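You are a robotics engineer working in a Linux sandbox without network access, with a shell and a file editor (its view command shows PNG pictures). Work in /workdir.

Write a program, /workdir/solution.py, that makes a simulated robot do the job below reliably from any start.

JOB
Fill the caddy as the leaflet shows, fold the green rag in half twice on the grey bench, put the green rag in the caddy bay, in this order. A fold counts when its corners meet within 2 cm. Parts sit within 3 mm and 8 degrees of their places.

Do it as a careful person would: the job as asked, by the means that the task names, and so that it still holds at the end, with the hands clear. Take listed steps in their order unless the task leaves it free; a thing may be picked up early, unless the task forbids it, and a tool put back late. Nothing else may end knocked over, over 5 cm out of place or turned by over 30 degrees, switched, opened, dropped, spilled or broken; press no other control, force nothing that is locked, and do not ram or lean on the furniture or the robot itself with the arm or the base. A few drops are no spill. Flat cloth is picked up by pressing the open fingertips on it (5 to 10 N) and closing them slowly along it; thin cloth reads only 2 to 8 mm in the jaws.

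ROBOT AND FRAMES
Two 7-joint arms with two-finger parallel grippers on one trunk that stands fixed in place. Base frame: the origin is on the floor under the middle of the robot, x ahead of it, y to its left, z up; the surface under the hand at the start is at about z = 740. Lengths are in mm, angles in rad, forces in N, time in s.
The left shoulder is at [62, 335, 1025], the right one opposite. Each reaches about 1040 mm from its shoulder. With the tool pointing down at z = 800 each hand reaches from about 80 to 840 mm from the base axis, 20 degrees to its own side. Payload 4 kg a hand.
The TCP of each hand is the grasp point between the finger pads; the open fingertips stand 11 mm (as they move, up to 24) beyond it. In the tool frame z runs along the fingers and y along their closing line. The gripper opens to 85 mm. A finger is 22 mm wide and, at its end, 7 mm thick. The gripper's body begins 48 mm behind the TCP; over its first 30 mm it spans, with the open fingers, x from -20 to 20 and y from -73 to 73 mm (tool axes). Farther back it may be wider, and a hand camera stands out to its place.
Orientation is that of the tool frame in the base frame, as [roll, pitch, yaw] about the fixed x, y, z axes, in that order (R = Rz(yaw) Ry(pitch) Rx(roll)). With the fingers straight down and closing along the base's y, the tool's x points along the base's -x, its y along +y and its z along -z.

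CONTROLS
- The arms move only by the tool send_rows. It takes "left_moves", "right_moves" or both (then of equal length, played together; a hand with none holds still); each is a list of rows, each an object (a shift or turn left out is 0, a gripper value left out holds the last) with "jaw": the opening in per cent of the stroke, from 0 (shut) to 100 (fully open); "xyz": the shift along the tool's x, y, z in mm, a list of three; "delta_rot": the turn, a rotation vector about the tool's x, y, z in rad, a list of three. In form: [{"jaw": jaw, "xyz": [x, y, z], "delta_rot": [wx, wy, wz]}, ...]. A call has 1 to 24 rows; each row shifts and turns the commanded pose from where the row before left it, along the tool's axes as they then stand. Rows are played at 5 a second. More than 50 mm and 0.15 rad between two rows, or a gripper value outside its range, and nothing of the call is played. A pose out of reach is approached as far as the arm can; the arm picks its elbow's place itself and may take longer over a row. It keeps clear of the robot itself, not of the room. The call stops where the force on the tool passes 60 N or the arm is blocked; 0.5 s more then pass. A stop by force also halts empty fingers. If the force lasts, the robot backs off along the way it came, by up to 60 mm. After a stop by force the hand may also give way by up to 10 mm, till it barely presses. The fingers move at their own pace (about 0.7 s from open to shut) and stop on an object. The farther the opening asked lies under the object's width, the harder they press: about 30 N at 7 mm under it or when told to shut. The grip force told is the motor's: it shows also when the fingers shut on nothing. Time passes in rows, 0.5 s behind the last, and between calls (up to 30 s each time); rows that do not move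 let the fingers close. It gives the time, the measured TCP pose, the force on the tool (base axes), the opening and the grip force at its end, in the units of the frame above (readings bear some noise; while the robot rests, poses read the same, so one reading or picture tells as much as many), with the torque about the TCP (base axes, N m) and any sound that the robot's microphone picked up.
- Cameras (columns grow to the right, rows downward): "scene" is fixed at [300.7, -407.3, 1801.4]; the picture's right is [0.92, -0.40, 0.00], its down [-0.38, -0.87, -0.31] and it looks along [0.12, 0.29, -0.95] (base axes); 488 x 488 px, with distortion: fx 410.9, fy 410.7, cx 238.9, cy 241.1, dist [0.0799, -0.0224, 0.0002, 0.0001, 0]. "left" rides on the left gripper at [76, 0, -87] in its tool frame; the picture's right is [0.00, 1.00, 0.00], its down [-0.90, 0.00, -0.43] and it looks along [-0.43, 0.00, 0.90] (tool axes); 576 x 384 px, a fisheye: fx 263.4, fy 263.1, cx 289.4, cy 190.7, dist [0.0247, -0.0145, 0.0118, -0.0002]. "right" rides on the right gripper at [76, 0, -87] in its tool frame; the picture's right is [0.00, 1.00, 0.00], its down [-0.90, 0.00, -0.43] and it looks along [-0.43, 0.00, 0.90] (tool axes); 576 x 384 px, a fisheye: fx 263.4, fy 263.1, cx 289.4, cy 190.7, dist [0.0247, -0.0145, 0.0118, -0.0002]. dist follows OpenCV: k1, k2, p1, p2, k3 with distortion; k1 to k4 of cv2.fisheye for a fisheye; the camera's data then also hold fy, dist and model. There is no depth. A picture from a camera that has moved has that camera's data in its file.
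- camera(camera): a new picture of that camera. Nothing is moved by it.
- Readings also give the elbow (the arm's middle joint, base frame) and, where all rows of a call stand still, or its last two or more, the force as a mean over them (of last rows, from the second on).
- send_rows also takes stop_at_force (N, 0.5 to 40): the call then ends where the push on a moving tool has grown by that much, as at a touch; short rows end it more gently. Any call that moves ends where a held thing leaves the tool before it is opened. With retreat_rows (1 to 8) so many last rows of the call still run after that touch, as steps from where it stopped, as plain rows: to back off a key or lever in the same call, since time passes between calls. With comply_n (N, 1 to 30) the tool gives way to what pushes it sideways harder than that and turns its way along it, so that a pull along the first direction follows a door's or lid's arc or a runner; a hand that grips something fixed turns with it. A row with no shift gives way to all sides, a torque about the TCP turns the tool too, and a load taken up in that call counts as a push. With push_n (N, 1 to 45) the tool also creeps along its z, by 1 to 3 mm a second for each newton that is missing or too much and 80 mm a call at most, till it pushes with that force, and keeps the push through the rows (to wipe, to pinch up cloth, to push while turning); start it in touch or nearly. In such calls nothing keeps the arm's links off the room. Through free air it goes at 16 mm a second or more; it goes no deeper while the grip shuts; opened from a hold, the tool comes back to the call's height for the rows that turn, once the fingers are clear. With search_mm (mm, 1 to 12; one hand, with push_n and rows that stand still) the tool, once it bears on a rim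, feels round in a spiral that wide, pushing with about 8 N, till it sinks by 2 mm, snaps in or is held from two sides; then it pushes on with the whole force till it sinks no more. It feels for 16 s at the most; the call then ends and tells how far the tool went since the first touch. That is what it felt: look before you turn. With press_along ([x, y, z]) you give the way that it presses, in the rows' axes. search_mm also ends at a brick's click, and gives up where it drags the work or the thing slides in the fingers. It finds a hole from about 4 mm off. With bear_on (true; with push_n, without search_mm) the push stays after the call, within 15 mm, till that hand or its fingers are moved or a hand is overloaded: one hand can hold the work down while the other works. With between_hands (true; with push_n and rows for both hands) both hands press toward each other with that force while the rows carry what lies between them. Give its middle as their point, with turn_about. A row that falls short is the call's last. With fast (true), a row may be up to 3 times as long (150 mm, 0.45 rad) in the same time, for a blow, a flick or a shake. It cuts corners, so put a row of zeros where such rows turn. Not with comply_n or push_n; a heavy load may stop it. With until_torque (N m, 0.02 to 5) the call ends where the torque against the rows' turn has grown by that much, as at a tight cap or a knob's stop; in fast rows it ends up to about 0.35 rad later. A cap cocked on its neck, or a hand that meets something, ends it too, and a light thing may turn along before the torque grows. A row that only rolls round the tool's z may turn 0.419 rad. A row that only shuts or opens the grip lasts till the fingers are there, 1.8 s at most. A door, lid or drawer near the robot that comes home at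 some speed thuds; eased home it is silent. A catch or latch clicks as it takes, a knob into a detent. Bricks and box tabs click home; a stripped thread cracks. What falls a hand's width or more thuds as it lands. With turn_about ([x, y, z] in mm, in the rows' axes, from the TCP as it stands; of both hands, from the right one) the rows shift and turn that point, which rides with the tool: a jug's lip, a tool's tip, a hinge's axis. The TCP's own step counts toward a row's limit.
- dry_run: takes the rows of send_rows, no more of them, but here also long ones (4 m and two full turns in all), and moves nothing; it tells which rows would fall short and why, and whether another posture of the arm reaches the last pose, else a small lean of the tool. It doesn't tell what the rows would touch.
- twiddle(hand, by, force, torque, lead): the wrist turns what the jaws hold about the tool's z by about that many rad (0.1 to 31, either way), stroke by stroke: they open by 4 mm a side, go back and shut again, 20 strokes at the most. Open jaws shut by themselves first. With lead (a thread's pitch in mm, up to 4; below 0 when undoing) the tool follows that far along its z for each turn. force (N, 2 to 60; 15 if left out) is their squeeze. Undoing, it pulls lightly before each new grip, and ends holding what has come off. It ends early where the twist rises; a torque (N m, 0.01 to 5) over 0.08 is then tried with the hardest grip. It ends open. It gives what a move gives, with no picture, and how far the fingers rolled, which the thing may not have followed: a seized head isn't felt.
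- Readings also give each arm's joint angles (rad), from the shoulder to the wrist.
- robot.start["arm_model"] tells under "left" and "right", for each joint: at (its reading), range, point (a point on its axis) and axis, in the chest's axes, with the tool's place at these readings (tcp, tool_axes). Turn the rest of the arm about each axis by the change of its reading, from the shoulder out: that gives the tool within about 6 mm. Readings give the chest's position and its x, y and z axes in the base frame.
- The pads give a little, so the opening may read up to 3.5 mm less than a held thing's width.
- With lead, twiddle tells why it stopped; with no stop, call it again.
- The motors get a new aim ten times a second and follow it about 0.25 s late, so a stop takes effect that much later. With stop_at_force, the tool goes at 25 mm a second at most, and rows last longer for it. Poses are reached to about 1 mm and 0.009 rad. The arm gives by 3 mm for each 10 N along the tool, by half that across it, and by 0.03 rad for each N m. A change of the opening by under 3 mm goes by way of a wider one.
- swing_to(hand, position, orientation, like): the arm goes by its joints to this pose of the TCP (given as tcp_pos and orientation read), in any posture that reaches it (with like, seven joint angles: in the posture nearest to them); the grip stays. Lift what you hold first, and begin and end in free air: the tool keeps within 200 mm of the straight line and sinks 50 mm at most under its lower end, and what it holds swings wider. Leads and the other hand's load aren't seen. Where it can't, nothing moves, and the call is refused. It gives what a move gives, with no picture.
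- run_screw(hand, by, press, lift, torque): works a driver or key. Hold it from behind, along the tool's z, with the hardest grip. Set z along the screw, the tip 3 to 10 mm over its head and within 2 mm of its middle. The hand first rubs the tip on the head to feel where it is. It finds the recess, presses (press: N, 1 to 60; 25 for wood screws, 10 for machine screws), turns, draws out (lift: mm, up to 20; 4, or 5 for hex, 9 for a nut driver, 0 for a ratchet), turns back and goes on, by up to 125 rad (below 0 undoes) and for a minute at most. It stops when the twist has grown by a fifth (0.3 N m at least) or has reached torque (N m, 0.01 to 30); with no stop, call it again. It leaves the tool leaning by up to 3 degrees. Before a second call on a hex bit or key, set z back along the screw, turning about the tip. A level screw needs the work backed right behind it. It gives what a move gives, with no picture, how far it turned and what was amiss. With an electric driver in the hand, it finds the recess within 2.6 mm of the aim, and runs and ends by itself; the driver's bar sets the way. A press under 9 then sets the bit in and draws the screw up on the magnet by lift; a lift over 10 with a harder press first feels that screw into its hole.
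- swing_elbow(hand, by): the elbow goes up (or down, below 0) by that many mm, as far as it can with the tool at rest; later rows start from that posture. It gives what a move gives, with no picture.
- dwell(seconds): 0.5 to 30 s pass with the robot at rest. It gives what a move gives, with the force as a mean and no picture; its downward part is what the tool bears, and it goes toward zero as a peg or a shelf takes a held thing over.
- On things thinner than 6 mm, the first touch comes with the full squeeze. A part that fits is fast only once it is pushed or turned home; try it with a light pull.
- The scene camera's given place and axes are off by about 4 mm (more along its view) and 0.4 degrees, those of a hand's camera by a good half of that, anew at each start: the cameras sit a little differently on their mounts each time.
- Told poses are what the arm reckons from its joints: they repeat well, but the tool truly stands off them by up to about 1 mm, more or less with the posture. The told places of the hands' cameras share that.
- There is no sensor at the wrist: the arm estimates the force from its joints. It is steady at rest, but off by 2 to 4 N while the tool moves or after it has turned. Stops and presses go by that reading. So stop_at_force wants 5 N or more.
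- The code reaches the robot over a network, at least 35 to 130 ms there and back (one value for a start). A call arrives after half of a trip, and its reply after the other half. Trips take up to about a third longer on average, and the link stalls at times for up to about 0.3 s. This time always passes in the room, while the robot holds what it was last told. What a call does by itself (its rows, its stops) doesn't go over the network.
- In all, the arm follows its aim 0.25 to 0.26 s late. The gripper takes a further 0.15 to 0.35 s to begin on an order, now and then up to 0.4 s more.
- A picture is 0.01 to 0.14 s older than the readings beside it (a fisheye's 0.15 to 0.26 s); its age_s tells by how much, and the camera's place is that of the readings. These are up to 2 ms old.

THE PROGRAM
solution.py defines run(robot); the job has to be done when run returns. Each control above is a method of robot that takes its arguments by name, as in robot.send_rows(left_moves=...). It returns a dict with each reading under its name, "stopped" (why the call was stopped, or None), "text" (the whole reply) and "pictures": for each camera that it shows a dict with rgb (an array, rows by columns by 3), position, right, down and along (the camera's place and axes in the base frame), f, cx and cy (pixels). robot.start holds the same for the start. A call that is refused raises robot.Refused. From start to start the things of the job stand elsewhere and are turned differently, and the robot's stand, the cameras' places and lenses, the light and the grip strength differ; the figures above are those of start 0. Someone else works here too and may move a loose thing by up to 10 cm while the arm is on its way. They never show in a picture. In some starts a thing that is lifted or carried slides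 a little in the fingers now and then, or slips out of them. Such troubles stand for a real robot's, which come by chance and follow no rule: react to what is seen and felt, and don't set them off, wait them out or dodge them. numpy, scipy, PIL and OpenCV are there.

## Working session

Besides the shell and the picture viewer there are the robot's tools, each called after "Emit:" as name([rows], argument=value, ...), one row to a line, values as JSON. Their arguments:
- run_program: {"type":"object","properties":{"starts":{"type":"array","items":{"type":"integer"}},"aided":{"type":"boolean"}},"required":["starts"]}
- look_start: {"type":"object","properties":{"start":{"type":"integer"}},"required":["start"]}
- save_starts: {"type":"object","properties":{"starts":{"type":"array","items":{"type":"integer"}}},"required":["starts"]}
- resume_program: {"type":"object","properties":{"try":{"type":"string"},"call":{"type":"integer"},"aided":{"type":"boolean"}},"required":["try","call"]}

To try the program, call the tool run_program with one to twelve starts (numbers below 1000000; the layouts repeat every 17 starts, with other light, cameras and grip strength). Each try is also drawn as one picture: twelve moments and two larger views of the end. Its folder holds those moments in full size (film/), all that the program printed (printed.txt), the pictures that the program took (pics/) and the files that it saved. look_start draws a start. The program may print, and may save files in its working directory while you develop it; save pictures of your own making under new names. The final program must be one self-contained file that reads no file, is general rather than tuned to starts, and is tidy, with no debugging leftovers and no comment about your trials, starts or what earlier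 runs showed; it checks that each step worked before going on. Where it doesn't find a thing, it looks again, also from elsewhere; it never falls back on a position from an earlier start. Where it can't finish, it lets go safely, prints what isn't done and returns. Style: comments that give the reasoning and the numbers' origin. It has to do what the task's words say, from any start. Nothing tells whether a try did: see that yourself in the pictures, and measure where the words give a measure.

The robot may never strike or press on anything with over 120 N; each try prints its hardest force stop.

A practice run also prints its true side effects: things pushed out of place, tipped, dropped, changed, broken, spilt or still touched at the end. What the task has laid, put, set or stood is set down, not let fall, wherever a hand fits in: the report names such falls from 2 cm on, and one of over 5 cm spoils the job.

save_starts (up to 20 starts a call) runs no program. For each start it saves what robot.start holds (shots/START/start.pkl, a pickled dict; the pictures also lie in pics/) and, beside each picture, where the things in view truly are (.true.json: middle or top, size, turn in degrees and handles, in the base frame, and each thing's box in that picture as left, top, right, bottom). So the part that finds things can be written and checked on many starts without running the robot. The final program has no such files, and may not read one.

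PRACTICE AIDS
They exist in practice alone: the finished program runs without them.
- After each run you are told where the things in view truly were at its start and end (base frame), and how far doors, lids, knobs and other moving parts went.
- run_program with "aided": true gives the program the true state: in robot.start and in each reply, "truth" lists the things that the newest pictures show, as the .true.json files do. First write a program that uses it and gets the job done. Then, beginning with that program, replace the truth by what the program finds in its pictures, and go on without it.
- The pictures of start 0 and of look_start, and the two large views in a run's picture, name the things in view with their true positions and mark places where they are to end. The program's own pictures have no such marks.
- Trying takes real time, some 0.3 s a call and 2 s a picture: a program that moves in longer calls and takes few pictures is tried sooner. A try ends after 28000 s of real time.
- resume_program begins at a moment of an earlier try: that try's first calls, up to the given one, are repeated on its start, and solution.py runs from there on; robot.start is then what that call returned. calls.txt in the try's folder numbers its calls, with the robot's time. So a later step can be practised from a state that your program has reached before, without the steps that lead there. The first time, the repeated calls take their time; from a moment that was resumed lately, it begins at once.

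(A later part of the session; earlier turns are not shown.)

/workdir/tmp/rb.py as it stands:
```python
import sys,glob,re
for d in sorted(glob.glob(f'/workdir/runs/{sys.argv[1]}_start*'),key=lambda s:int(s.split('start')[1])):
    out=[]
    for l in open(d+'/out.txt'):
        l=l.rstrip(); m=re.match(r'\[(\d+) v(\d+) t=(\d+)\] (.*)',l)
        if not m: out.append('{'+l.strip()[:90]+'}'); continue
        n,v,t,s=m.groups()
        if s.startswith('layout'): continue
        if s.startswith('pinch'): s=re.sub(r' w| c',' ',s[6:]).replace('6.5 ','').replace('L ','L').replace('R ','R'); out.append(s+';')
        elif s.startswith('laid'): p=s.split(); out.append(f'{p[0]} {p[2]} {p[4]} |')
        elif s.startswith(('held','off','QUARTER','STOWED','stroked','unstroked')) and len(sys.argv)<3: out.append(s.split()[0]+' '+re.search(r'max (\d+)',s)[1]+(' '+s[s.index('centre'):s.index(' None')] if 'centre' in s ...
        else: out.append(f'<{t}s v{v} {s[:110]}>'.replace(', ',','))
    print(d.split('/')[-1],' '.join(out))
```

Emit:
run_program(starts=[0,1,3,5,6,7,8,10,11,12,13,14], aided=true)

```text
start 0: the program ran to its end; ended at 591 s after 250 calls; force stops 0; side effects: none; picture: runs/055_start0/film.png
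truly, at the start (base frame, mm): paint caddy middle [492.0, -81.0, 757.0], turned -95.0 degrees; orange dropper bottle middle [410.0, -421.0, 787.0], turned -20.0 degrees; brown dropper bottle middle [363.0, -315.0, 779.0], turned 171.0 degrees; grey dropper bottle middle [343.0, -450.0, 779.0], turned -26.0 degrees; yellow pigment jar middle [598.0, -497.0, 761.0], turned -53.0 degrees; white rinsing cup middle [408.0, -501.0, 772.0], turned 14.0 degrees; red stippling brush middle [460.0, -385.0, 818.0], turned -90.0 degrees; green rag middle [520.0, 229.0, 759.0], its own corners [[514.0, 293.0, 763.0], [443.0, 257.0, 745.0], [611.0, 113.0, 741.0], [623.0, 260.0, 741.0]], 35% lying open; grey bench top [725.0, -20.0, 740.0], turned -90.0 degrees; caddy bay top [487.0, -143.0, 746.0], turned -95.0 degrees; bottle board middle [465.0, -385.0, 753.0], turned -90.0 degrees; paint caddy leaflet middle [811.0, -142.0, 873.0], turned -83.0 degrees
truly, at the end (base frame, mm): paint caddy middle [492.0, -81.0, 757.0], turned -95.0 degrees; orange dropper bottle middle [410.0, -421.0, 787.0], turned -20.0 degrees; brown dropper bottle middle [363.0, -315.0, 779.0], turned 171.0 degrees; grey dropper bottle middle [343.0, -450.0, 779.0], turned -26.0 degrees; yellow pigment jar middle [598.0, -497.0, 761.0], turned -53.0 degrees; white rinsing cup middle [408.0, -501.0, 772.0], turned 14.0 degrees; red stippling brush middle [460.0, -385.0, 818.0], turned -90.0 degrees; green rag middle [563.0, 302.0, 747.0], its own corners [[594.0, 401.0, 741.0], [476.0, 277.0, 741.0], [419.0, 183.0, 741.0], [594.0, 202.0, 742.0]], 54% lying open; grey bench top [725.0, -20.0, 740.0], turned -90.0 degrees; caddy bay top [487.0, -143.0, 746.0], turned -95.0 degrees; orange t-shirt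 middle [922.0, 478.0, 784.0], its own corners (two of the hem, then the upper outer ends) [[828.0, 470.0, 743.0], [932.0, 497.0, 742.0], [841.0, 349.0, 752.0], [853.0, 538.0, 741.0]], the middle of its top edge [1032.0, 446.0, 745.0], 12% lying open; rusty roadside barrier middle [655.0, 813.0, 752.0], turned -86.0 degrees; paint caddy leaflet middle [811.0, -142.0, 873.0], turned -83.0 degrees

start 1: the program ran to its end; ended at 536 s after 220 calls; force stops 0; side effects: none; picture: runs/055_start1/film.png
truly, at the start (base frame, mm): paint caddy middle [553.0, -85.0, 757.0], turned 72.0 degrees; orange dropper bottle middle [379.0, -378.0, 779.0], turned -81.0 degrees; brown dropper bottle middle [452.0, -418.0, 787.0], turned -132.0 degrees; grey dropper bottle middle [611.0, -415.0, 779.0], turned 62.0 degrees; yellow pigment jar middle [672.0, -418.0, 761.0], turned -35.0 degrees; white rinsing cup middle [604.0, -330.0, 768.0], turned 23.0 degrees; red stippling brush middle [487.0, -417.0, 818.0], turned -97.0 degrees; green rag middle [531.0, 202.0, 760.0], its own corners [[538.0, 252.0, 741.0], [454.0, 192.0, 741.0], [600.0, 253.0, 761.0], [632.0, 218.0, 741.0]], 21% lying open; grey bench top [775.0, -70.0, 740.0], turned -90.0 degrees; caddy bay top [572.0, -26.0, 746.0], turned 72.0 degrees; bottle board middle [492.0, -418.0, 753.0], turned -97.0 degrees; paint caddy leaflet middle [873.0, -187.0, 873.0], turned -80.0 degrees
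truly, at the end (base frame, mm): paint caddy middle [553.0, -85.0, 757.0], turned 72.0 degrees; orange dropper bottle middle [379.0, -378.0, 779.0], turned -81.0 degrees; brown dropper bottle middle [452.0, -418.0, 787.0], turned -132.0 degrees; grey dropper bottle middle [611.0, -415.0, 779.0], turned 62.0 degrees; yellow pigment jar middle [672.0, -418.0, 761.0], turned -35.0 degrees; white rinsing cup middle [604.0, -330.0, 768.0], turned 23.0 degrees; red stippling brush middle [487.0, -417.0, 818.0], turned -97.0 degrees; green rag middle [575.0, 322.0, 743.0], its own corners [[636.0, 187.0, 743.0], [441.0, 174.0, 741.0], [434.0, 471.0, 741.0], [693.0, 440.0, 768.0]], 84% lying open; grey bench top [775.0, -70.0, 740.0], turned -90.0 degrees; caddy bay top [572.0, -26.0, 746.0], turned 72.0 degrees; orange t-shirt middle [972.0, 428.0, 784.0], its own corners (two of the hem, then the upper outer ends) [[878.0, 419.0, 743.0], [982.0, 447.0, 742.0], [891.0, 299.0, 752.0], [903.0, 487.0, 741.0]], the middle of its top edge [1082.0, 395.0, 745.0], 12% lying open; rusty roadside barrier middle [705.0, 763.0, 752.0], turned -86.0 degrees; orange pigment tin middle [825.0, 792.0, 749.0], turned -100.0 degrees

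start 3: the program ran to its end; ended at 496 s after 202 calls; force stops 0; side effects: none; picture: runs/055_start3/film.png
truly, at the start (base frame, mm): paint caddy middle [438.0, -218.0, 757.0], turned 102.0 degrees; orange dropper bottle middle [605.0, -649.0, 779.0], turned -97.0 degrees; brown dropper bottle middle [558.0, -640.0, 779.0], turned 130.0 degrees; grey dropper bottle middle [295.0, -559.0, 779.0], turned -57.0 degrees; yellow pigment jar middle [430.0, -565.0, 769.0], turned -8.0 degrees; white rinsing cup middle [289.0, -496.0, 768.0], turned 7.0 degrees; red stippling brush middle [438.0, -521.0, 818.0], turned -87.0 degrees; green rag middle [492.0, 45.0, 761.0], its own corners [[470.0, 107.0, 741.0], [407.0, 51.0, 743.0], [452.0, 25.0, 779.0], [575.0, 111.0, 741.0]], 24% lying open; grey bench top [675.0, -170.0, 740.0], turned -90.0 degrees; caddy bay top [425.0, -158.0, 746.0], turned 102.0 degrees; bottle board middle [443.0, -521.0, 753.0], turned -87.0 degrees; paint caddy leaflet middle [762.0, -254.0, 873.0], turned -90.0 degrees
truly, at the end (base frame, mm): paint caddy middle [438.0, -218.0, 757.0], turned 102.0 degrees; orange dropper bottle middle [605.0, -649.0, 779.0], turned -97.0 degrees; brown dropper bottle middle [558.0, -640.0, 779.0], turned 130.0 degrees; grey dropper bottle middle [295.0, -559.0, 779.0], turned -57.0 degrees; yellow pigment jar middle [430.0, -565.0, 769.0], turned -8.0 degrees; white rinsing cup middle [289.0, -496.0, 768.0], turned 7.0 degrees; red stippling brush middle [438.0, -521.0, 818.0], turned -87.0 degrees; green rag middle [509.0, 194.0, 741.0], its own corners [[595.0, 48.0, 745.0], [589.0, 341.0, 743.0], [367.0, 342.0, 745.0], [373.0, 49.0, 748.0]], 88% lying open; grey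 bench top [675.0, -170.0, 740.0], turned -90.0 degrees; caddy bay top [425.0, -158.0, 746.0], turned 102.0 degrees; orange t-shirt middle [872.0, 328.0, 784.0], its own corners (two of the hem, then the upper outer ends) [[778.0, 320.0, 743.0], [882.0, 347.0, 742.0], [791.0, 199.0, 752.0], [803.0, 388.0, 741.0]], the middle of its top edge [982.0, 296.0, 745.0], 12% lying open; rusty roadside barrier middle [605.0, 663.0, 752.0], turned -86.0 degrees; paint caddy leaflet middle [762.0, -254.0, 873.0], turned -90.0 degrees; orange pigment tin middle [725.0, 693.0, 749.0], turned -100.0 degrees

start 5: the program ran to its end; ended at 525 s after 224 calls; force stops 0; side effects: none; picture: runs/055_start5/film.png
truly, at the start (base frame, mm): paint caddy middle [495.0, -194.0, 757.0], turned 78.0 degrees; orange dropper bottle middle [393.0, -491.0, 779.0], turned -88.0 degrees; brown dropper bottle middle [427.0, -538.0, 779.0], turned -67.0 degrees; grey dropper bottle middle [628.0, -422.0, 779.0], turned 55.0 degrees; yellow pigment jar middle [418.0, -622.0, 761.0], turned 23.0 degrees; white rinsing cup middle [444.0, -706.0, 768.0], turned 161.0 degrees; red stippling brush middle [572.0, -613.0, 818.0], turned -90.0 degrees; green rag middle [534.0, 106.0, 768.0], its own corners [[560.0, 150.0, 744.0], [464.0, 121.0, 741.0], [493.0, 109.0, 788.0], [656.0, 127.0, 741.0]], 21% lying open; caddy bay top [508.0, -134.0, 746.0], turned 78.0 degrees; bottle board middle [577.0, -613.0, 753.0], turned -90.0 degrees
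truly, at the end (base frame, mm): paint caddy middle [495.0, -194.0, 757.0], turned 78.0 degrees; orange dropper bottle middle [393.0, -491.0, 779.0], turned -88.0 degrees; brown dropper bottle middle [427.0, -538.0, 779.0], turned -67.0 degrees; grey dropper bottle middle [628.0, -422.0, 779.0], turned 55.0 degrees; yellow pigment jar middle [418.0, -622.0, 761.0], turned 23.0 degrees; white rinsing cup middle [444.0, -706.0, 768.0], turned 161.0 degrees; red stippling brush middle [572.0, -613.0, 818.0], turned -90.0 degrees; green rag middle [584.0, 222.0, 742.0], its own corners [[447.0, 369.0, 741.0], [448.0, 76.0, 748.0], [666.0, 78.0, 746.0], [653.0, 361.0, 767.0]], 87% lying open; caddy bay top [508.0, -134.0, 746.0], turned 78.0 degrees; orange t-shirt middle [972.0, 328.0, 784.0], its own corners (two of the hem, then the upper outer ends) [[878.0, 319.0, 743.0], [982.0, 347.0, 742.0], [891.0, 199.0, 752.0], [903.0, 387.0, 741.0]], the middle of its top edge [1082.0, 295.0, 745.0], 12% lying open; rusty roadside barrier middle [705.0, 663.0, 752.0], turned -86.0 degrees; paint caddy leaflet middle [813.0, -254.0, 873.0], turned -79.0 degrees; orange pigment tin middle [825.0, 692.0, 749.0], turned -100.0 degrees

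start 6: the program ran to its end; ended at 541 s after 212 calls; force stops 0; side effects: none; picture: runs/055_start6/film.png
truly, at the start (base frame, mm): paint caddy middle [551.0, -118.0, 757.0], turned -97.0 degrees; orange dropper bottle middle [419.0, -465.0, 779.0], turned 145.0 degrees; brown dropper bottle middle [411.0, -411.0, 779.0], turned 22.0 degrees; grey dropper bottle middle [506.0, -519.0, 787.0], turned -104.0 degrees; yellow pigment jar middle [585.0, -365.0, 769.0], turned 100.0 degrees; white rinsing cup middle [637.0, -498.0, 768.0], turned -93.0 degrees; red stippling brush middle [519.0, -432.0, 818.0], turned -94.0 degrees; green rag middle [518.0, 212.0, 764.0], its own corners [[528.0, 263.0, 741.0], [433.0, 227.0, 743.0], [498.0, 241.0, 809.0], [627.0, 235.0, 741.0]], 24% lying open; grey bench top [775.0, -70.0, 740.0], turned -90.0 degrees; caddy bay top [543.0, -180.0, 746.0], turned -97.0 degrees; bottle board middle [524.0, -432.0, 753.0], turned -94.0 degrees; paint caddy leaflet middle [847.0, -185.0, 873.0], turned -100.0 degrees
truly, at the end (base frame, mm): paint caddy middle [551.0, -118.0, 757.0], turned -97.0 degrees; orange dropper bottle middle [419.0, -465.0, 779.0], turned 145.0 degrees; brown dropper bottle middle [411.0, -411.0, 779.0], turned 22.0 degrees; grey dropper bottle middle [506.0, -519.0, 787.0], turned -104.0 degrees; yellow pigment jar middle [585.0, -365.0, 769.0], turned 100.0 degrees; white rinsing cup middle [637.0, -498.0, 768.0], turned -93.0 degrees; red stippling brush middle [519.0, -432.0, 818.0], turned -94.0 degrees; green rag middle [581.0, 396.0, 751.0], its own corners [[656.0, 328.0, 741.0], [613.0, 500.0, 741.0], [433.0, 349.0, 748.0], [491.0, 334.0, 741.0]], 38% lying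 open; grey bench top [775.0, -70.0, 740.0], turned -90.0 degrees; caddy bay top [543.0, -180.0, 746.0], turned -97.0 degrees; orange t-shirt middle [972.0, 428.0, 784.0], its own corners (two of the hem, then the upper outer ends) [[878.0, 420.0, 743.0], [982.0, 447.0, 742.0], [891.0, 299.0, 752.0], [903.0, 488.0, 741.0]], the middle of its top edge [1082.0, 396.0, 745.0], 12% lying open; rusty roadside barrier middle [705.0, 763.0, 752.0], turned -86.0 degrees; orange pigment tin middle [825.0, 793.0, 749.0], turned -100.0 degrees

start 7: the program ran to its end; ended at 496 s after 200 calls; force stops 0; side effects: none; picture: runs/055_start7/film.png
truly, at the start (base frame, mm): paint caddy middle [503.0, -161.0, 757.0], turned 74.0 degrees; orange dropper bottle middle [356.0, -534.0, 779.0], turned 50.0 degrees; brown dropper bottle middle [344.0, -604.0, 779.0], turned 17.0 degrees; grey dropper bottle middle [403.0, -435.0, 779.0], turned -105.0 degrees; yellow pigment jar middle [446.0, -609.0, 761.0], turned 75.0 degrees; white rinsing cup middle [340.0, -421.0, 768.0], turned -22.0 degrees; red stippling brush middle [507.0, -474.0, 818.0], turned -86.0 degrees; green rag middle [503.0, 131.0, 761.0], its own corners [[513.0, 172.0, 741.0], [409.0, 126.0, 749.0], [466.0, 164.0, 791.0], [602.0, 200.0, 742.0]], 22% lying open; grey bench top [725.0, -120.0, 740.0], turned -90.0 degrees; caddy bay top [520.0, -102.0, 746.0], turned 74.0 degrees; bottle board middle [512.0, -474.0, 753.0], turned -86.0 degrees
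truly, at the end (base frame, mm): paint caddy middle [503.0, -161.0, 757.0], turned 74.0 degrees; orange dropper bottle middle [356.0, -534.0, 779.0], turned 50.0 degrees; brown dropper bottle middle [344.0, -604.0, 779.0], turned 17.0 degrees; grey dropper bottle middle [403.0, -435.0, 779.0], turned -105.0 degrees; yellow pigment jar middle [446.0, -609.0, 761.0], turned 75.0 degrees; white rinsing cup middle [340.0, -421.0, 768.0], turned -22.0 degrees; red stippling brush middle [507.0, -474.0, 818.0], turned -86.0 degrees; green rag middle [533.0, 265.0, 742.0], its own corners [[388.0, 410.0, 744.0], [403.0, 116.0, 750.0], [624.0, 121.0, 747.0], [604.0, 403.0, 752.0]], 87% lying open; grey bench top [725.0, -120.0, 740.0], turned -90.0 degrees; caddy bay top [520.0, -102.0, 746.0], turned 74.0 degrees; orange t-shirt middle [922.0, 378.0, 784.0], its own corners (two of the hem, then the upper outer ends) [[828.0, 370.0, 743.0], [932.0, 397.0, 742.0], [841.0, 249.0, 752.0], [853.0, 438.0, 741.0]], the middle of its top edge [1032.0, 346.0, 745.0], 12% lying open; rusty roadside barrier middle [655.0, 713.0, 752.0], turned -86.0 degrees; orange pigment tin middle [775.0, 743.0, 749.0], turned -100.0 degrees; paint caddy leaflet middle [818.0, -218.0, 873.0], turned -100.0 degrees

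start 8: the program ran to its end; ended at 658 s after 266 calls; force stops 0; side effects: none; picture: runs/055_start8/film.png
truly, at the start (base frame, mm): paint caddy middle [525.0, -154.0, 757.0], turned 66.0 degrees; orange dropper bottle middle [616.0, -393.0, 779.0], turned -40.0 degrees; brown dropper bottle middle [591.0, -543.0, 779.0], turned -94.0 degrees; grey dropper bottle middle [652.0, -538.0, 779.0], turned 79.0 degrees; yellow pigment jar middle [547.0, -405.0, 769.0], turned -11.0 degrees; white rinsing cup middle [428.0, -530.0, 774.0], turned 101.0 degrees; red stippling brush middle [500.0, -488.0, 818.0], turned -90.0 degrees; green rag middle [505.0, 169.0, 763.0], its own corners [[521.0, 202.0, 741.0], [424.0, 175.0, 741.0], [454.0, 184.0, 781.0], [628.0, 207.0, 741.0]], 20% lying open; grey bench top [775.0, -120.0, 740.0], turned -90.0 degrees; caddy bay top [550.0, -97.0, 746.0], turned 66.0 degrees; bottle board middle [505.0, -488.0, 753.0], turned -90.0 degrees; paint caddy leaflet middle [852.0, -236.0, 873.0], turned -95.0 degrees
truly, at the end (base frame, mm): paint caddy middle [525.0, -154.0, 757.0], turned 66.0 degrees; orange dropper bottle middle [616.0, -393.0, 779.0], turned -40.0 degrees; brown dropper bottle middle [591.0, -543.0, 779.0], turned -94.0 degrees; grey dropper bottle middle [652.0, -538.0, 779.0], turned 79.0 degrees; yellow pigment jar middle [547.0, -405.0, 769.0], turned -11.0 degrees; white rinsing cup middle [428.0, -530.0, 774.0], turned 101.0 degrees; red stippling brush middle [500.0, -488.0, 818.0], turned -90.0 degrees; green rag middle [603.0, 255.0, 746.0], its own corners [[445.0, 137.0, 741.0], [666.0, 130.0, 743.0], [651.0, 407.0, 759.0], [546.0, 369.0, 752.0]], 59% lying open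; grey bench top [775.0, -120.0, 740.0], turned -90.0 degrees; caddy bay top [550.0, -97.0, 746.0], turned 66.0 degrees; orange t-shirt middle [972.0, 378.0, 784.0], its own corners (two of the hem, then the upper outer ends) [[878.0, 370.0, 743.0], [982.0, 397.0, 742.0], [891.0, 249.0, 752.0], [903.0, 438.0, 741.0]], the middle of its top edge [1082.0, 346.0, 745.0], 12% lying open; rusty roadside barrier middle [705.0, 713.0, 752.0], turned -86.0 degrees; orange pigment tin middle [825.0, 743.0, 749.0], turned -100.0 degrees; paint caddy leaflet middle [852.0, -236.0, 873.0], turned -95.0 degrees

start 10: the program ran to its end; ended at 505 s after 201 calls; force stops 0; side effects: none; picture: runs/055_start10/film.png
truly, at the start (base frame, mm): paint caddy middle [469.0, -215.0, 757.0], turned -79.0 degrees; orange dropper bottle middle [382.0, -634.0, 787.0], turned -115.0 degrees; brown dropper bottle middle [538.0, -566.0, 779.0], turned 158.0 degrees; grey dropper bottle middle [296.0, -470.0, 779.0], turned 39.0 degrees; yellow pigment jar middle [440.0, -551.0, 769.0], turned 130.0 degrees; white rinsing cup middle [345.0, -707.0, 772.0], turned -6.0 degrees; red stippling brush middle [416.0, -593.0, 818.0], turned -93.0 degrees; green rag middle [450.0, 39.0, 764.0], its own corners [[456.0, 72.0, 741.0], [363.0, 25.0, 741.0], [389.0, 52.0, 790.0], [538.0, 79.0, 741.0]], 19% lying open; grey bench top [675.0, -220.0, 740.0], turned -90.0 degrees; caddy bay top [481.0, -276.0, 746.0], turned -79.0 degrees; bottle board middle [421.0, -593.0, 753.0], turned -93.0 degrees; paint caddy leaflet middle [762.0, -331.0, 873.0], turned -86.0 degrees
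truly, at the end (base frame, mm): paint caddy middle [469.0, -215.0, 757.0], turned -79.0 degrees; orange dropper bottle middle [382.0, -634.0, 787.0], turned -115.0 degrees; brown dropper bottle middle [538.0, -566.0, 779.0], turned 158.0 degrees; grey dropper bottle middle [296.0, -470.0, 779.0], turned 39.0 degrees; yellow pigment jar middle [440.0, -551.0, 769.0], turned 130.0 degrees; white rinsing cup middle [345.0, -707.0, 772.0], turned -6.0 degrees; red stippling brush middle [416.0, -593.0, 818.0], turned -93.0 degrees; green rag middle [484.0, 307.0, 747.0], its own corners [[469.0, 237.0, 742.0], [596.0, 330.0, 741.0], [386.0, 246.0, 741.0], [331.0, 218.0, 742.0]], 48% lying open; grey bench top [675.0, -220.0, 740.0], turned -90.0 degrees; caddy bay top [481.0, -276.0, 746.0], turned -79.0 degrees; rusty roadside barrier middle [605.0, 613.0, 752.0], turned -86.0 degrees; orange t-shirt middle [872.0, 278.0, 784.0], its own corners (two of the hem, then the upper outer ends) [[778.0, 270.0, 743.0], [882.0, 297.0, 742.0], [791.0, 149.0, 752.0], [803.0, 338.0, 741.0]], the middle of its top edge [982.0, 246.0, 745.0], 12% lying open; orange pigment tin middle [725.0, 643.0, 749.0], turned -100.0 degrees

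start 11: the program ran to its end; ended at 528 s after 212 calls; force stops 0; side effects: none; picture: runs/055_start11/film.png
truly, at the start (base frame, mm): paint caddy middle [535.0, -97.0, 757.0], turned -99.0 degrees; orange dropper bottle middle [681.0, -437.0, 779.0], turned 11.0 degrees; brown dropper bottle middle [653.0, -518.0, 779.0], turned 106.0 degrees; grey dropper bottle middle [386.0, -511.0, 779.0], turned 7.0 degrees; yellow pigment jar middle [423.0, -411.0, 761.0], turned 65.0 degrees; white rinsing cup middle [413.0, -589.0, 768.0], turned 54.0 degrees; red stippling brush middle [537.0, -488.0, 818.0], turned -87.0 degrees; green rag middle [552.0, 155.0, 762.0], its own corners [[527.0, 211.0, 759.0], [487.0, 166.0, 741.0], [561.0, 141.0, 794.0], [658.0, 171.0, 741.0]], 24% lying open; grey bench top [775.0, -120.0, 740.0], turned -90.0 degrees; caddy bay top [525.0, -158.0, 746.0], turned -99.0 degrees; bottle board middle [542.0, -488.0, 753.0], turned -87.0 degrees
truly, at the end (base frame, mm): paint caddy middle [535.0, -97.0, 757.0], turned -99.0 degrees; orange dropper bottle middle [681.0, -437.0, 779.0], turned 11.0 degrees; brown dropper bottle middle [653.0, -518.0, 779.0], turned 106.0 degrees; grey dropper bottle middle [386.0, -511.0, 779.0], turned 7.0 degrees; yellow pigment jar middle [423.0, -411.0, 761.0], turned 65.0 degrees; white rinsing cup middle [413.0, -589.0, 768.0], turned 54.0 degrees; red stippling brush middle [537.0, -488.0, 818.0], turned -87.0 degrees; green rag middle [630.0, 262.0, 747.0], its own corners [[668.0, 149.0, 741.0], [456.0, 195.0, 747.0], [660.0, 184.0, 745.0], [645.0, 432.0, 748.0]], 38% lying open; grey bench top [775.0, -120.0, 740.0], turned -90.0 degrees; caddy bay top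 [525.0, -158.0, 746.0], turned -99.0 degrees; orange t-shirt middle [972.0, 378.0, 784.0], its own corners (two of the hem, then the upper outer ends) [[878.0, 370.0, 743.0], [982.0, 397.0, 742.0], [891.0, 249.0, 752.0], [903.0, 438.0, 741.0]], the middle of its top edge [1082.0, 346.0, 745.0], 12% lying open; rusty roadside barrier middle [705.0, 713.0, 752.0], turned -86.0 degrees; orange pigment tin middle [825.0, 743.0, 749.0], turned -100.0 degrees; paint caddy leaflet middle [825.0, -234.0, 873.0], turned -91.0 degrees

start 12: the program ran to its end; ended at 526 s after 203 calls; force stops 0; side effects: none; picture: runs/055_start12/film.png
truly, at the start (base frame, mm): paint caddy middle [489.0, -94.0, 757.0], turned 72.0 degrees; orange dropper bottle middle [444.0, -558.0, 779.0], turned -46.0 degrees; brown dropper bottle middle [427.0, -359.0, 787.0], turned 166.0 degrees; grey dropper bottle middle [579.0, -421.0, 752.0], turned -98.0 degrees; yellow pigment jar middle [354.0, -342.0, 761.0], turned -113.0 degrees; white rinsing cup middle [654.0, -600.0, 768.0], turned 24.0 degrees; red stippling brush middle [469.0, -410.0, 818.0], turned -94.0 degrees; green rag middle [503.0, 232.0, 765.0], its own corners [[511.0, 268.0, 762.0], [406.0, 253.0, 744.0], [456.0, 277.0, 788.0], [608.0, 265.0, 741.0]], 21% lying open; grey bench top [725.0, -70.0, 740.0], turned -90.0 degrees; caddy bay top [508.0, -35.0, 746.0], turned 72.0 degrees; bottle board middle [474.0, -410.0, 753.0], turned -94.0 degrees; paint caddy leaflet middle [779.0, -157.0, 873.0], turned -92.0 degrees
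truly, at the end (base frame, mm): paint caddy middle [489.0, -94.0, 757.0], turned 72.0 degrees; orange dropper bottle middle [444.0, -558.0, 779.0], turned -46.0 degrees; brown dropper bottle middle [427.0, -359.0, 787.0], turned 166.0 degrees; grey dropper bottle middle [579.0, -421.0, 752.0], turned -98.0 degrees; yellow pigment jar middle [354.0, -342.0, 761.0], turned -113.0 degrees; white rinsing cup middle [654.0, -600.0, 768.0], turned 24.0 degrees; red stippling brush middle [469.0, -410.0, 818.0], turned -94.0 degrees; green rag middle [532.0, 333.0, 742.0], its own corners [[389.0, 477.0, 741.0], [400.0, 186.0, 745.0], [618.0, 186.0, 745.0], [609.0, 478.0, 743.0]], 87% lying open; grey bench top [725.0, -70.0, 740.0], turned -90.0 degrees; caddy bay top [508.0, -35.0, 746.0], turned 72.0 degrees; orange t-shirt middle [922.0, 428.0, 784.0], its own corners (two of the hem, then the upper outer ends) [[828.0, 420.0, 743.0], [932.0, 447.0, 742.0], [841.0, 299.0, 752.0], [853.0, 488.0, 741.0]], the middle of its top edge [1032.0, 396.0, 745.0], 12% lying open; rusty roadside barrier middle [655.0, 763.0, 752.0], turned -86.0 degrees; orange pigment tin middle [775.0, 793.0, 749.0], turned -100.0 degrees; paint caddy leaflet middle [779.0, -157.0, 873.0], turned -92.0 degrees

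start 13: the program ran to its end; ended at 568 s after 232 calls; force stops 0; side effects: none; picture: runs/055_start13/film.png
truly, at the start (base frame, mm): paint caddy middle [386.0, -133.0, 757.0], turned 111.0 degrees; orange dropper bottle middle [480.0, -621.0, 779.0], turned -28.0 degrees; brown dropper bottle middle [489.0, -397.0, 779.0], turned -45.0 degrees; grey dropper bottle middle [247.0, -416.0, 779.0], turned -87.0 degrees; yellow pigment jar middle [370.0, -505.0, 769.0], turned -92.0 degrees; white rinsing cup middle [522.0, -494.0, 768.0], turned 79.0 degrees; red stippling brush middle [350.0, -447.0, 818.0], turned -94.0 degrees; green rag middle [415.0, 176.0, 764.0], its own corners [[432.0, 210.0, 741.0], [338.0, 187.0, 741.0], [344.0, 195.0, 778.0], [511.0, 211.0, 741.0]], 19% lying open; grey bench top [625.0, -70.0, 740.0], turned -90.0 degrees; caddy bay top [364.0, -74.0, 746.0], turned 111.0 degrees; bottle board middle [355.0, -448.0, 753.0], turned -94.0 degrees; paint caddy leaflet middle [710.0, -179.0, 873.0], turned -76.0 degrees
truly, at the end (base frame, mm): paint caddy middle [386.0, -133.0, 757.0], turned 111.0 degrees; orange dropper bottle middle [480.0, -621.0, 779.0], turned -28.0 degrees; brown dropper bottle middle [489.0, -397.0, 779.0], turned -45.0 degrees; grey dropper bottle middle [247.0, -416.0, 779.0], turned -87.0 degrees; yellow pigment jar middle [370.0, -505.0, 769.0], turned -92.0 degrees; white rinsing cup middle [522.0, -494.0, 768.0], turned 79.0 degrees; red stippling brush middle [350.0, -447.0, 818.0], turned -94.0 degrees; green rag middle [563.0, 263.0, 747.0], its own corners [[378.0, 205.0, 741.0], [569.0, 169.0, 745.0], [582.0, 432.0, 750.0], [631.0, 151.0, 754.0]], 41% lying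 open; grey bench top [625.0, -70.0, 740.0], turned -90.0 degrees; caddy bay top [364.0, -74.0, 746.0], turned 111.0 degrees; orange t-shirt middle [822.0, 428.0, 784.0], its own corners (two of the hem, then the upper outer ends) [[728.0, 419.0, 743.0], [832.0, 447.0, 742.0], [741.0, 299.0, 752.0], [753.0, 487.0, 741.0]], the middle of its top edge [932.0, 395.0, 745.0], 12% lying open; rusty roadside barrier middle [555.0, 763.0, 752.0], turned -86.0 degrees; paint caddy leaflet middle [710.0, -179.0, 873.0], turned -76.0 degrees; orange pigment tin middle [675.0, 792.0, 749.0], turned -100.0 degrees

start 14: the program ran to its end; ended at 648 s after 265 calls; force stops 0; side effects: none; picture: runs/055_start14/film.png
truly, at the start (base frame, mm): paint caddy middle [512.0, -195.0, 757.0], turned -91.0 degrees; orange dropper bottle middle [613.0, -446.0, 779.0], turned 31.0 degrees; brown dropper bottle middle [634.0, -731.0, 779.0], turned 31.0 degrees; grey dropper bottle middle [658.0, -603.0, 779.0], turned -88.0 degrees; yellow pigment jar middle [422.0, -461.0, 761.0], turned -178.0 degrees; white rinsing cup middle [502.0, -713.0, 768.0], turned -146.0 degrees; red stippling brush middle [510.0, -535.0, 818.0], turned -90.0 degrees; green rag middle [501.0, 127.0, 763.0], its own corners [[530.0, 158.0, 741.0], [412.0, 128.0, 741.0], [480.0, 184.0, 763.0], [598.0, 123.0, 741.0]], 21% lying open; grey bench top [775.0, -170.0, 740.0], turned -90.0 degrees; caddy bay top [511.0, -257.0, 746.0], turned -91.0 degrees; bottle board middle [515.0, -535.0, 753.0], turned -90.0 degrees
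truly, at the end (base frame, mm): paint caddy middle [512.0, -195.0, 757.0], turned -91.0 degrees; orange dropper bottle middle [613.0, -446.0, 779.0], turned 31.0 degrees; brown dropper bottle middle [634.0, -731.0, 779.0], turned 31.0 degrees; grey dropper bottle middle [658.0, -603.0, 779.0], turned -88.0 degrees; yellow pigment jar middle [422.0, -461.0, 761.0], turned -178.0 degrees; white rinsing cup middle [502.0, -713.0, 768.0], turned -146.0 degrees; red stippling brush middle [510.0, -535.0, 818.0], turned -90.0 degrees; green rag middle [594.0, 217.0, 744.0], its own corners [[477.0, 375.0, 743.0], [446.0, 81.0, 741.0], [642.0, 76.0, 751.0], [649.0, 347.0, 761.0]], 76% lying open; grey bench top [775.0, -170.0, 740.0], turned -90.0 degrees; caddy bay top [511.0, -257.0, 746.0], turned -91.0 degrees; orange t-shirt middle [972.0, 328.0, 784.0], its own corners (two of the hem, then the upper outer ends) [[878.0, 319.0, 743.0], [982.0, 347.0, 742.0], [891.0, 199.0, 752.0], [903.0, 387.0, 741.0]], the middle of its top edge [1082.0, 295.0, 745.0], 12% lying open; rusty roadside barrier middle [705.0, 663.0, 752.0], turned -86.0 degrees; orange pigment tin middle [825.0, 692.0, 749.0], turned -100.0 degrees; paint caddy leaflet middle [857.0, -284.0, 873.0], turned -96.0 degrees
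```

```bash
cd /workdir; python3 tmp/rb.py 055 | head -150
```

```text
055_start0 <22s v1 OPEN> L3.2 1@34; <42s v1 drawn E187> L2.9 0@17; <70s v2 drawn B229> L2.9 2@43; <110s v3 drawn E308> L2.5 0@44; <139s v4 drawn B293> <154s v6 OPEN> L3.2 2@39; <180s v6 drawn B367> R2.5 3@59; laid 317 0.45 | R2.9 3@38; {!102 ['right hand out of reach, : row 1 (row 1: joint 4 at its end ; short by 16.0 mm and } laid 197s 0.68 | L2.5 1@26 R2.5 0@29; {!120 ['right hand out of reach, : row 1 (row 1: joint 4 at its end ; short by 22.0 mm and } laid 255s 0.82 | L2.5 1@59 R2.5 0@61; <316s v10 FOLD1 1.6 [128,127,-52,-53]> laid 245 0.46 | <329s v10 F1 [10,11]> <342s v11 HALF top-bottom [[-9,5],[-5,10]] z [1,-15,-5,4] [284. 145.] [146,146,148]> <352s v11 OVER jut 38 3.6> held 11 off 9 {trying again: the folded rag measures 146 by 126 mm} <381s v14 OPEN> L2.5 1@24; <401s v14 drawn E273> L2.1 0@13; <436s v15 drawn B169> L4.0 2@65; <477s v16 drawn E267> L2.1 0@28; <515s v17 drawn E350> R1.5 3@70; {!229 ['right hand out of reach, : row 2 (row 2: joint 4, 6 at its end ; short by 65.0 mm a} laid 324s 0.7 | R2.5 3@31; {!246 ['right hand out of reach, : row 1 (row 1: joint 4 at its end ; short by 16.0 mm and } laid 209s 0.52 | <591s v19 TIME>
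055_start1 <21s v1 OPEN> L15.6 1@37; <44s v1 drawn E201> L4.0 2@32; <84s v2 drawn E292> L4.4 0@39; <125s v3 drawn E255> L2.4 3@54; <164s v4 drawn B285> <178s v6 OPEN> L2.0 1@38; <208s v6 drawn E324> R2.0 0@57; laid 301 0.52 | R2.4 2@37; {!107 ['right hand out of reach, : row 1 (row 1: joint 4 at its end ; short by 11.0 mm and } laid 219s 0.77 | L2.4 0@31 R2.4 3@22; laid 266 0.83 | L2.4 0@62 R2.4 3@58; <341s v10 FOLD1 1.6 [129,126,-50,-55]> laid 240 0.44 | <355s v10 F1 [11,9]> <366s v11 HALF top-bottom [[-11,-2],[-8,4]] z [-13,1,2,1] [294. 146.] [145,147,148]> <375s v11 OVER jut 26 3.6> held 12 off 17 {trying again: the folded rag measures 151 by 128 mm} <404s v14 OPEN> L2.4 3@100; <430s v14 drawn B270> L2.4 3@18; <469s v15 drawn B360> R2.4 0@52; laid 332 0.53 | R2.0 0@41; {!216 ['right hand out of reach, : row 1 (row 1: joint 4 at its end ; short by 10.0 mm and } laid 222s 0.81 | <536s v17 TIME>
055_start3 <24s v1 OPEN> L6.8 2@44; <49s v1 drawn E164> L2.8 2@26; <89s v2 drawn E343> R3.2 3@86; laid 306 0.33 | R2.4 3@33; laid 223 0.73 | L2.4 1@23 R2.4 0@31; laid 259s 0.83 | L2.4 1@58 R2.4 0@61; <223s v6 FOLD1 1.6 [127,126,-52,-54]> laid 248 0.47 | <235s v6 F1 [12,6]> <246s v7 HALF top-bottom [[-9,8],[-1,6]] z [1,-5,-4,3] [290. 143.] [144,145,149]> <255s v7 OVER jut 33 3.6> held 22 off 21 {trying again: the rag's edge is not where its outline is} <284s v10 OPEN> L4.0 1@102; <311s v10 drawn B66> L2.4 3@78; <348s v11 drawn B258> L2.4 2@42; <388s v12 drawn E333> R2.0 1@48; laid 324 0.54 | R2.4 1@18; laid 223 0.77 | L2.4 1@22 R2.4 0@30; laid 265 0.83 | <496s v15 TIME>
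055_start5 <22s v1 OPEN> L2.7 2@26; <47s v1 drawn E60> {trying again: the right hand finds no way to [ 451.  161. 1051.]} <64s v2 OPEN> L2.4 1@40; <88s v2 drawn E297> L2.0 2@37; <125s v3 drawn B326> R2.0 1@78; {!62 ['right hand out of reach, : row 2 (row 2: joint 4, 6 at its end ; short by 36.0 mm an} laid 289s 0.4 | {!73 STOP stopped in row 2 (right hand): the held thing left the tool; the commanded pose i} R0.0 0@38; 8 R2.7 0@37; laid 213 0.36 | <210s v6 OPEN> L2.0 3@43; <230s v6 drawn B253> L2.4 2@17; <271s v7 drawn B266> L1.7 3@36; 8 L2.7 3@45; <323s v8 drawn E311> R2.0 0@30; laid 292 0.56 | R2.4 0@44; laid 193 0.58 | <391s v11 OPEN> L2.0 1@37; <419s v11 drawn E307> L2.0 3@30; <456s v12 drawn B335> R3.7 2@66; {!205 ['right hand out of reach, : row 2 (row 2: joint 4, 6 at its end ; short by 39.0 mm a} laid 280s 0.4 | R2.4 0@20; laid 247 0.78 | <525s v14 TIME>
055_start6 <22s v1 OPEN> L3.6 1@56; <49s v1 drawn E174> L1.6 0@23; 8 L2.4 0@33; <99s v2 drawn B338> R1.6 1@91; laid 302 0.5 | R2.4 2@37; laid 171 0.59 | L4.3 0@40 R2.4 1@23; laid 206 0.67 | L4.0 3@44 R2.4 2@21; laid 212 0.66 | L1.9 0@42 R2.4 1@22; {!113 ['right hand out of reach, : row 1 (row 1: joint 4 at its end ; short by 22.0 mm and } laid 210s 0.66 | L4.0 3@46 R2.4 2@21; laid 212 0.65 | L2.9 0@43 R2.4 1@22; {!147 ['right hand out of reach, : row 1 (row 1: joint 4 at its end ; short by 25.0 mm and } laid 207s 0.65 | <388s v10 OPEN> L1.9 1@16; <414s v10 drawn E295> L4.0 0@21; <449s v11 drawn E303> L4.0 2@40; <492s v12 drawn E261> L2.9 3@23; <531s v13 drawn B227> <541s v14 TIME>
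055_start7 <21s v1 OPEN> L10.8 2@39; <42s v1 drawn E218> L2.4 3@48; <72s v2 drawn B186> L3.2 1@24; <112s v3 drawn B189> L2.4 3@29; <153s v4 drawn E275> <167s v6 OPEN> L3.2 0@14; <195s v6 drawn E294> L1.9 3@34; <227s v7 drawn B209> L2.7 1@72; <259s v8 drawn B155> L1.9 3@39; <300s v9 drawn E276> <313s v11 OPEN> L2.4 1@106; <337s v11 drawn E272> L2.4 0@46; <372s v12 drawn B363> R2.4 2@32; laid 353 0.47 | R2.4 3@18; {!178 ['right hand out of reach, : row 2 (row 2: joint 4, 6 at its end ; short by 52.0 mm a} laid 230s 0.8 | L2.4 3@27 R2.4 2@24; {!196 ['right hand out of reach, : row 2 (row 2: joint 4, 6 at its end ; short by 34.0 mm a} laid 259s 0.8 | <496s v15 TIME>
055_start8 <21s v1 OPEN> L6.3 1@17; <44s v1 drawn B189> L3.1 3@38; <83s v2 drawn E262> L2.8 1@44; <116s v3 drawn E233> L4.9 3@34; <157s v4 drawn E311> <170s v6 OPEN> L5.6 2@16; <197s v6 drawn B248> L2.1 3@30; <234s v7 drawn E287> L3.8 1@53; <267s v8 drawn E170> L2.1 3@63; <300s v9 drawn B201> <313s v11 OPEN> L6.3 3@27; <336s v11 drawn B202> L2.1 1@34; <374s v12 drawn E245> L2.8 2@32; <411s v13 drawn B219> L2.1 1@31; <448s v14 drawn E295> <463s v16 OPEN> L2.4 2@39; <483s v16 drawn E291> L2.1 0@47; <522s v17 drawn E299> L3.1 1@95; <556s v18 drawn E224> L2.4 2@40; <597s v19 drawn E333> R2.1 1@68; laid 310 0.57 | R2.4 1@44; laid 211 0.53 | <658s v21 TIME>
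055_start10 <19s v1 OPEN> L7.6 2@34; <42s v1 drawn E141> {trying again: the rag is not in view} <64s v3 OPEN> L1.5 1@36; 8 L5.1 1@32; <104s v3 drawn E247> L2.9 2@39; <144s v4 drawn E307> R5.5 0@36; laid 337s 0.5 | R2.5 1@19; laid 229s 0.77 | L3.2 1@22 R2.5 0@28; laid 266 0.84 | L2.5 1@57 R2.5 0@61; <284s v8 FOLD1 1.6 [127,123,-52,-53]> laid 247 0.47 | <297s v8 F1 [8,4]> <307s v9 HALF top-bottom [[-5,6],[1,4]] z [1,-8,-4,3] [289. 145.] [145,147,146]> <317s v9 OVER jut 36 3.2> held 16 off 16 {trying again: the folded rag measures 145 by 124 mm} <346s v12 OPEN> L3.2 1@96; <371s v12 drawn B85> L2.5 2@80; <416s v13 drawn E258> L2.5 2@5; <460s v14 drawn E263> L2.5 0@41; <493s v15 drawn E276> <505s v16 TIME>
055_start11 <24s v1 OPEN> L4.1 1@16; <50s v1 drawn B153> {trying again: the right hand finds no way to [ 439.  217. 1045.]} <68s v2 OPEN> L3.6 1@18; <96s v2 drawn B126> L3.6 3@53; <128s v3 drawn E209> L4.1 2@15; <165s v4 drawn E276> L2.0 0@30; <202s v5 drawn E221> <216s v7 OPEN> L3.2 0@102; <244s v7 drawn E255> L2.0 1@13; <272s v8 drawn E274> L2.4 0@37; <301s v9 drawn E254> L2.8 2@41; <331s v10 drawn B183> <345s v12 OPEN> L3.2 0@54; <370s v12 drawn E202> L0.8 3@41; {!166 STOP stopped in row 2 (left hand): the held thing left the tool; the commanded pose i} 8 L0.0 3@49; 9.5 L2.4 3@42; <439s v13 drawn E327> R0.0 0@82; 8 R2.0 0@88; laid 302 0.42 | R4.1 2@25; laid 212 0.34 | <528s v15 TIME>
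055_start12 <21s v1 OPEN> L4.0 2@20; <48s v1 drawn E138> {trying again: the rag is not in view} <71s v3 OPEN> L2.8 3@26; <100s v3 drawn B172> L4.5 2@31; <142s v4 drawn B217> L2.0 0@12; <180s v5 drawn E225> L6.8 2@27; <224s v6 drawn E237> <239s v8 OPEN> L2.8 0@52; <265s v8 drawn E271> L2.8 1@35; <294s v9 drawn E261> L2.8 0@41; <323s v10 drawn E240> L3.2 2@39; <358s v11 drawn B251> <371s v13 OPEN> L2.5 0@40; <404s v13 drawn E341> R2.5 2@39; laid 335 0.44 | R2.0 3@6; laid 202 0.72 | L2.5 3@30 R2.5 2@23; {!199 ['right hand out of reach, : row 1 (row 1: joint 4 at its end ; short by 20.0 mm and } laid 259s 0.8 | <526s v16 TIME>
055_start13 <20s v1 OPEN> L7.1 2@24; <46s v1 drawn E107> {trying again: the rag is not in view} <68s v3 OPEN> L2.1 0@44; <105s v3 drawn E279> R2.3 2@59; {!48 ['right hand out of reach, : row 2 (row 2: joint 4, 6 at its end ; short by 54.0 mm an} laid 255s 0.43 | R2.3 3@13; {!65 ['right hand out of reach, : row 2 (row 2: joint 4, 6 at its end ; short by 74.0 mm an} laid 232s 0.7 | L2.3 3@26 R2.3 2@24; {!83 ['right hand out of reach, : row 2 (row 2: joint 4, 6 at its end ; short by 48.0 mm an} laid 265s 0.84 | L2.3 3@59 R2.3 2@63; <243s v7 FOLD1 1.6 [127,123,-54,-55]> <252s v7 via -32 -52> laid 247 0.47 | <255s v7 F1 [8,2]> <266s v8 HALF top-bottom [[-4,7],[0,2]] z [0,3,1,-3] [295. 144.] [140,149,147]> <275s v8 OVER jut 26 3.2> held 13 off 13 {trying again: the folded rag measures 148 by 130 mm} <305s v11 OPEN> L2.8 3@37; <326s v11 drawn E132> {trying again: the right hand finds no way to [ 342.  234. 1049.]} <343s v12 OPEN> L3.7 1@80; <371s v12 drawn B145> L2.3 0@30; <408s v13 drawn E318> L5.5 2@34; <449s v14 drawn E353> {trying again: the right hand finds no way to [ 345.  235. 1049.]} <473s v15 OPEN> L6.0 2@53; <498s v15 drawn E340> R2.3 0@67; {!211 ['right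 hand out of reach, : row 2 (row 2: joint 6 at its end ; short by 34.0 mm and } laid 292s 0.44 | R2.3 1@38; {!228 ['right hand out of reach, : row 2 (row 2: joint 4 at its end ; short by 73.0 mm and } laid 187s 0.37 | <568s v17 TIME>
055_start14 <20s v1 OPEN> L4.0 2@31; <46s v1 drawn E157> {trying again: the rag is not in view} <69s v3 OPEN> L5.6 3@39; <99s v3 drawn E275> L2.0 1@36; <137s v4 drawn B331> R2.8 3@94; {!63 ['right hand out of reach, : row 2 (row 2: joint 4, 6 at its end ; short by 24.0 mm an} laid 280s 0.56 | R2.8 0@31; laid 214 0.83 | L2.4 1@46 R2.4 0@58; <228s v7 FOLD1 1.6 [127,121,-45,-54]> laid 252 0.47 | <241s v7 F1 [4,6]> <251s v8 HALF top-bottom [[-3,2],[-6,0]] z [2,-9,-2,15] [302. 149.] [150,150,150]> <260s v8 OVER jut 21 2.4> held 17 off 20 {trying again: the folded rag measures 143 by 123 mm} <289s v11 OPEN> L3.6 3@32; <320s v11 drawn B300> L2.0 3@33; <358s v12 drawn E333> R2.0 0@57; laid 335 0.43 | R2.8 0@35; {!173 ['right hand out of reach, : row 2 (row 2: joint 4, 6 at its end ; short by 55.0 mm a} laid 201s 0.34 | <442s v15 OPEN> L2.0 1@36; <462s v15 drawn E202> L2.8 2@30; <498s v16 drawn B210> L3.6 1@34; <537s v17 drawn E297> L2.4 3@37; <578s v18 drawn E337> R2.0 2@44; {!246 ['right hand out of reach, : row 2 (row 2: joint 4, 6 at its end ; short by 10.0 mm a} laid 319s 0.51 | R2.4 0@16; laid 220 0.75 | <648s v20 TIME>
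```

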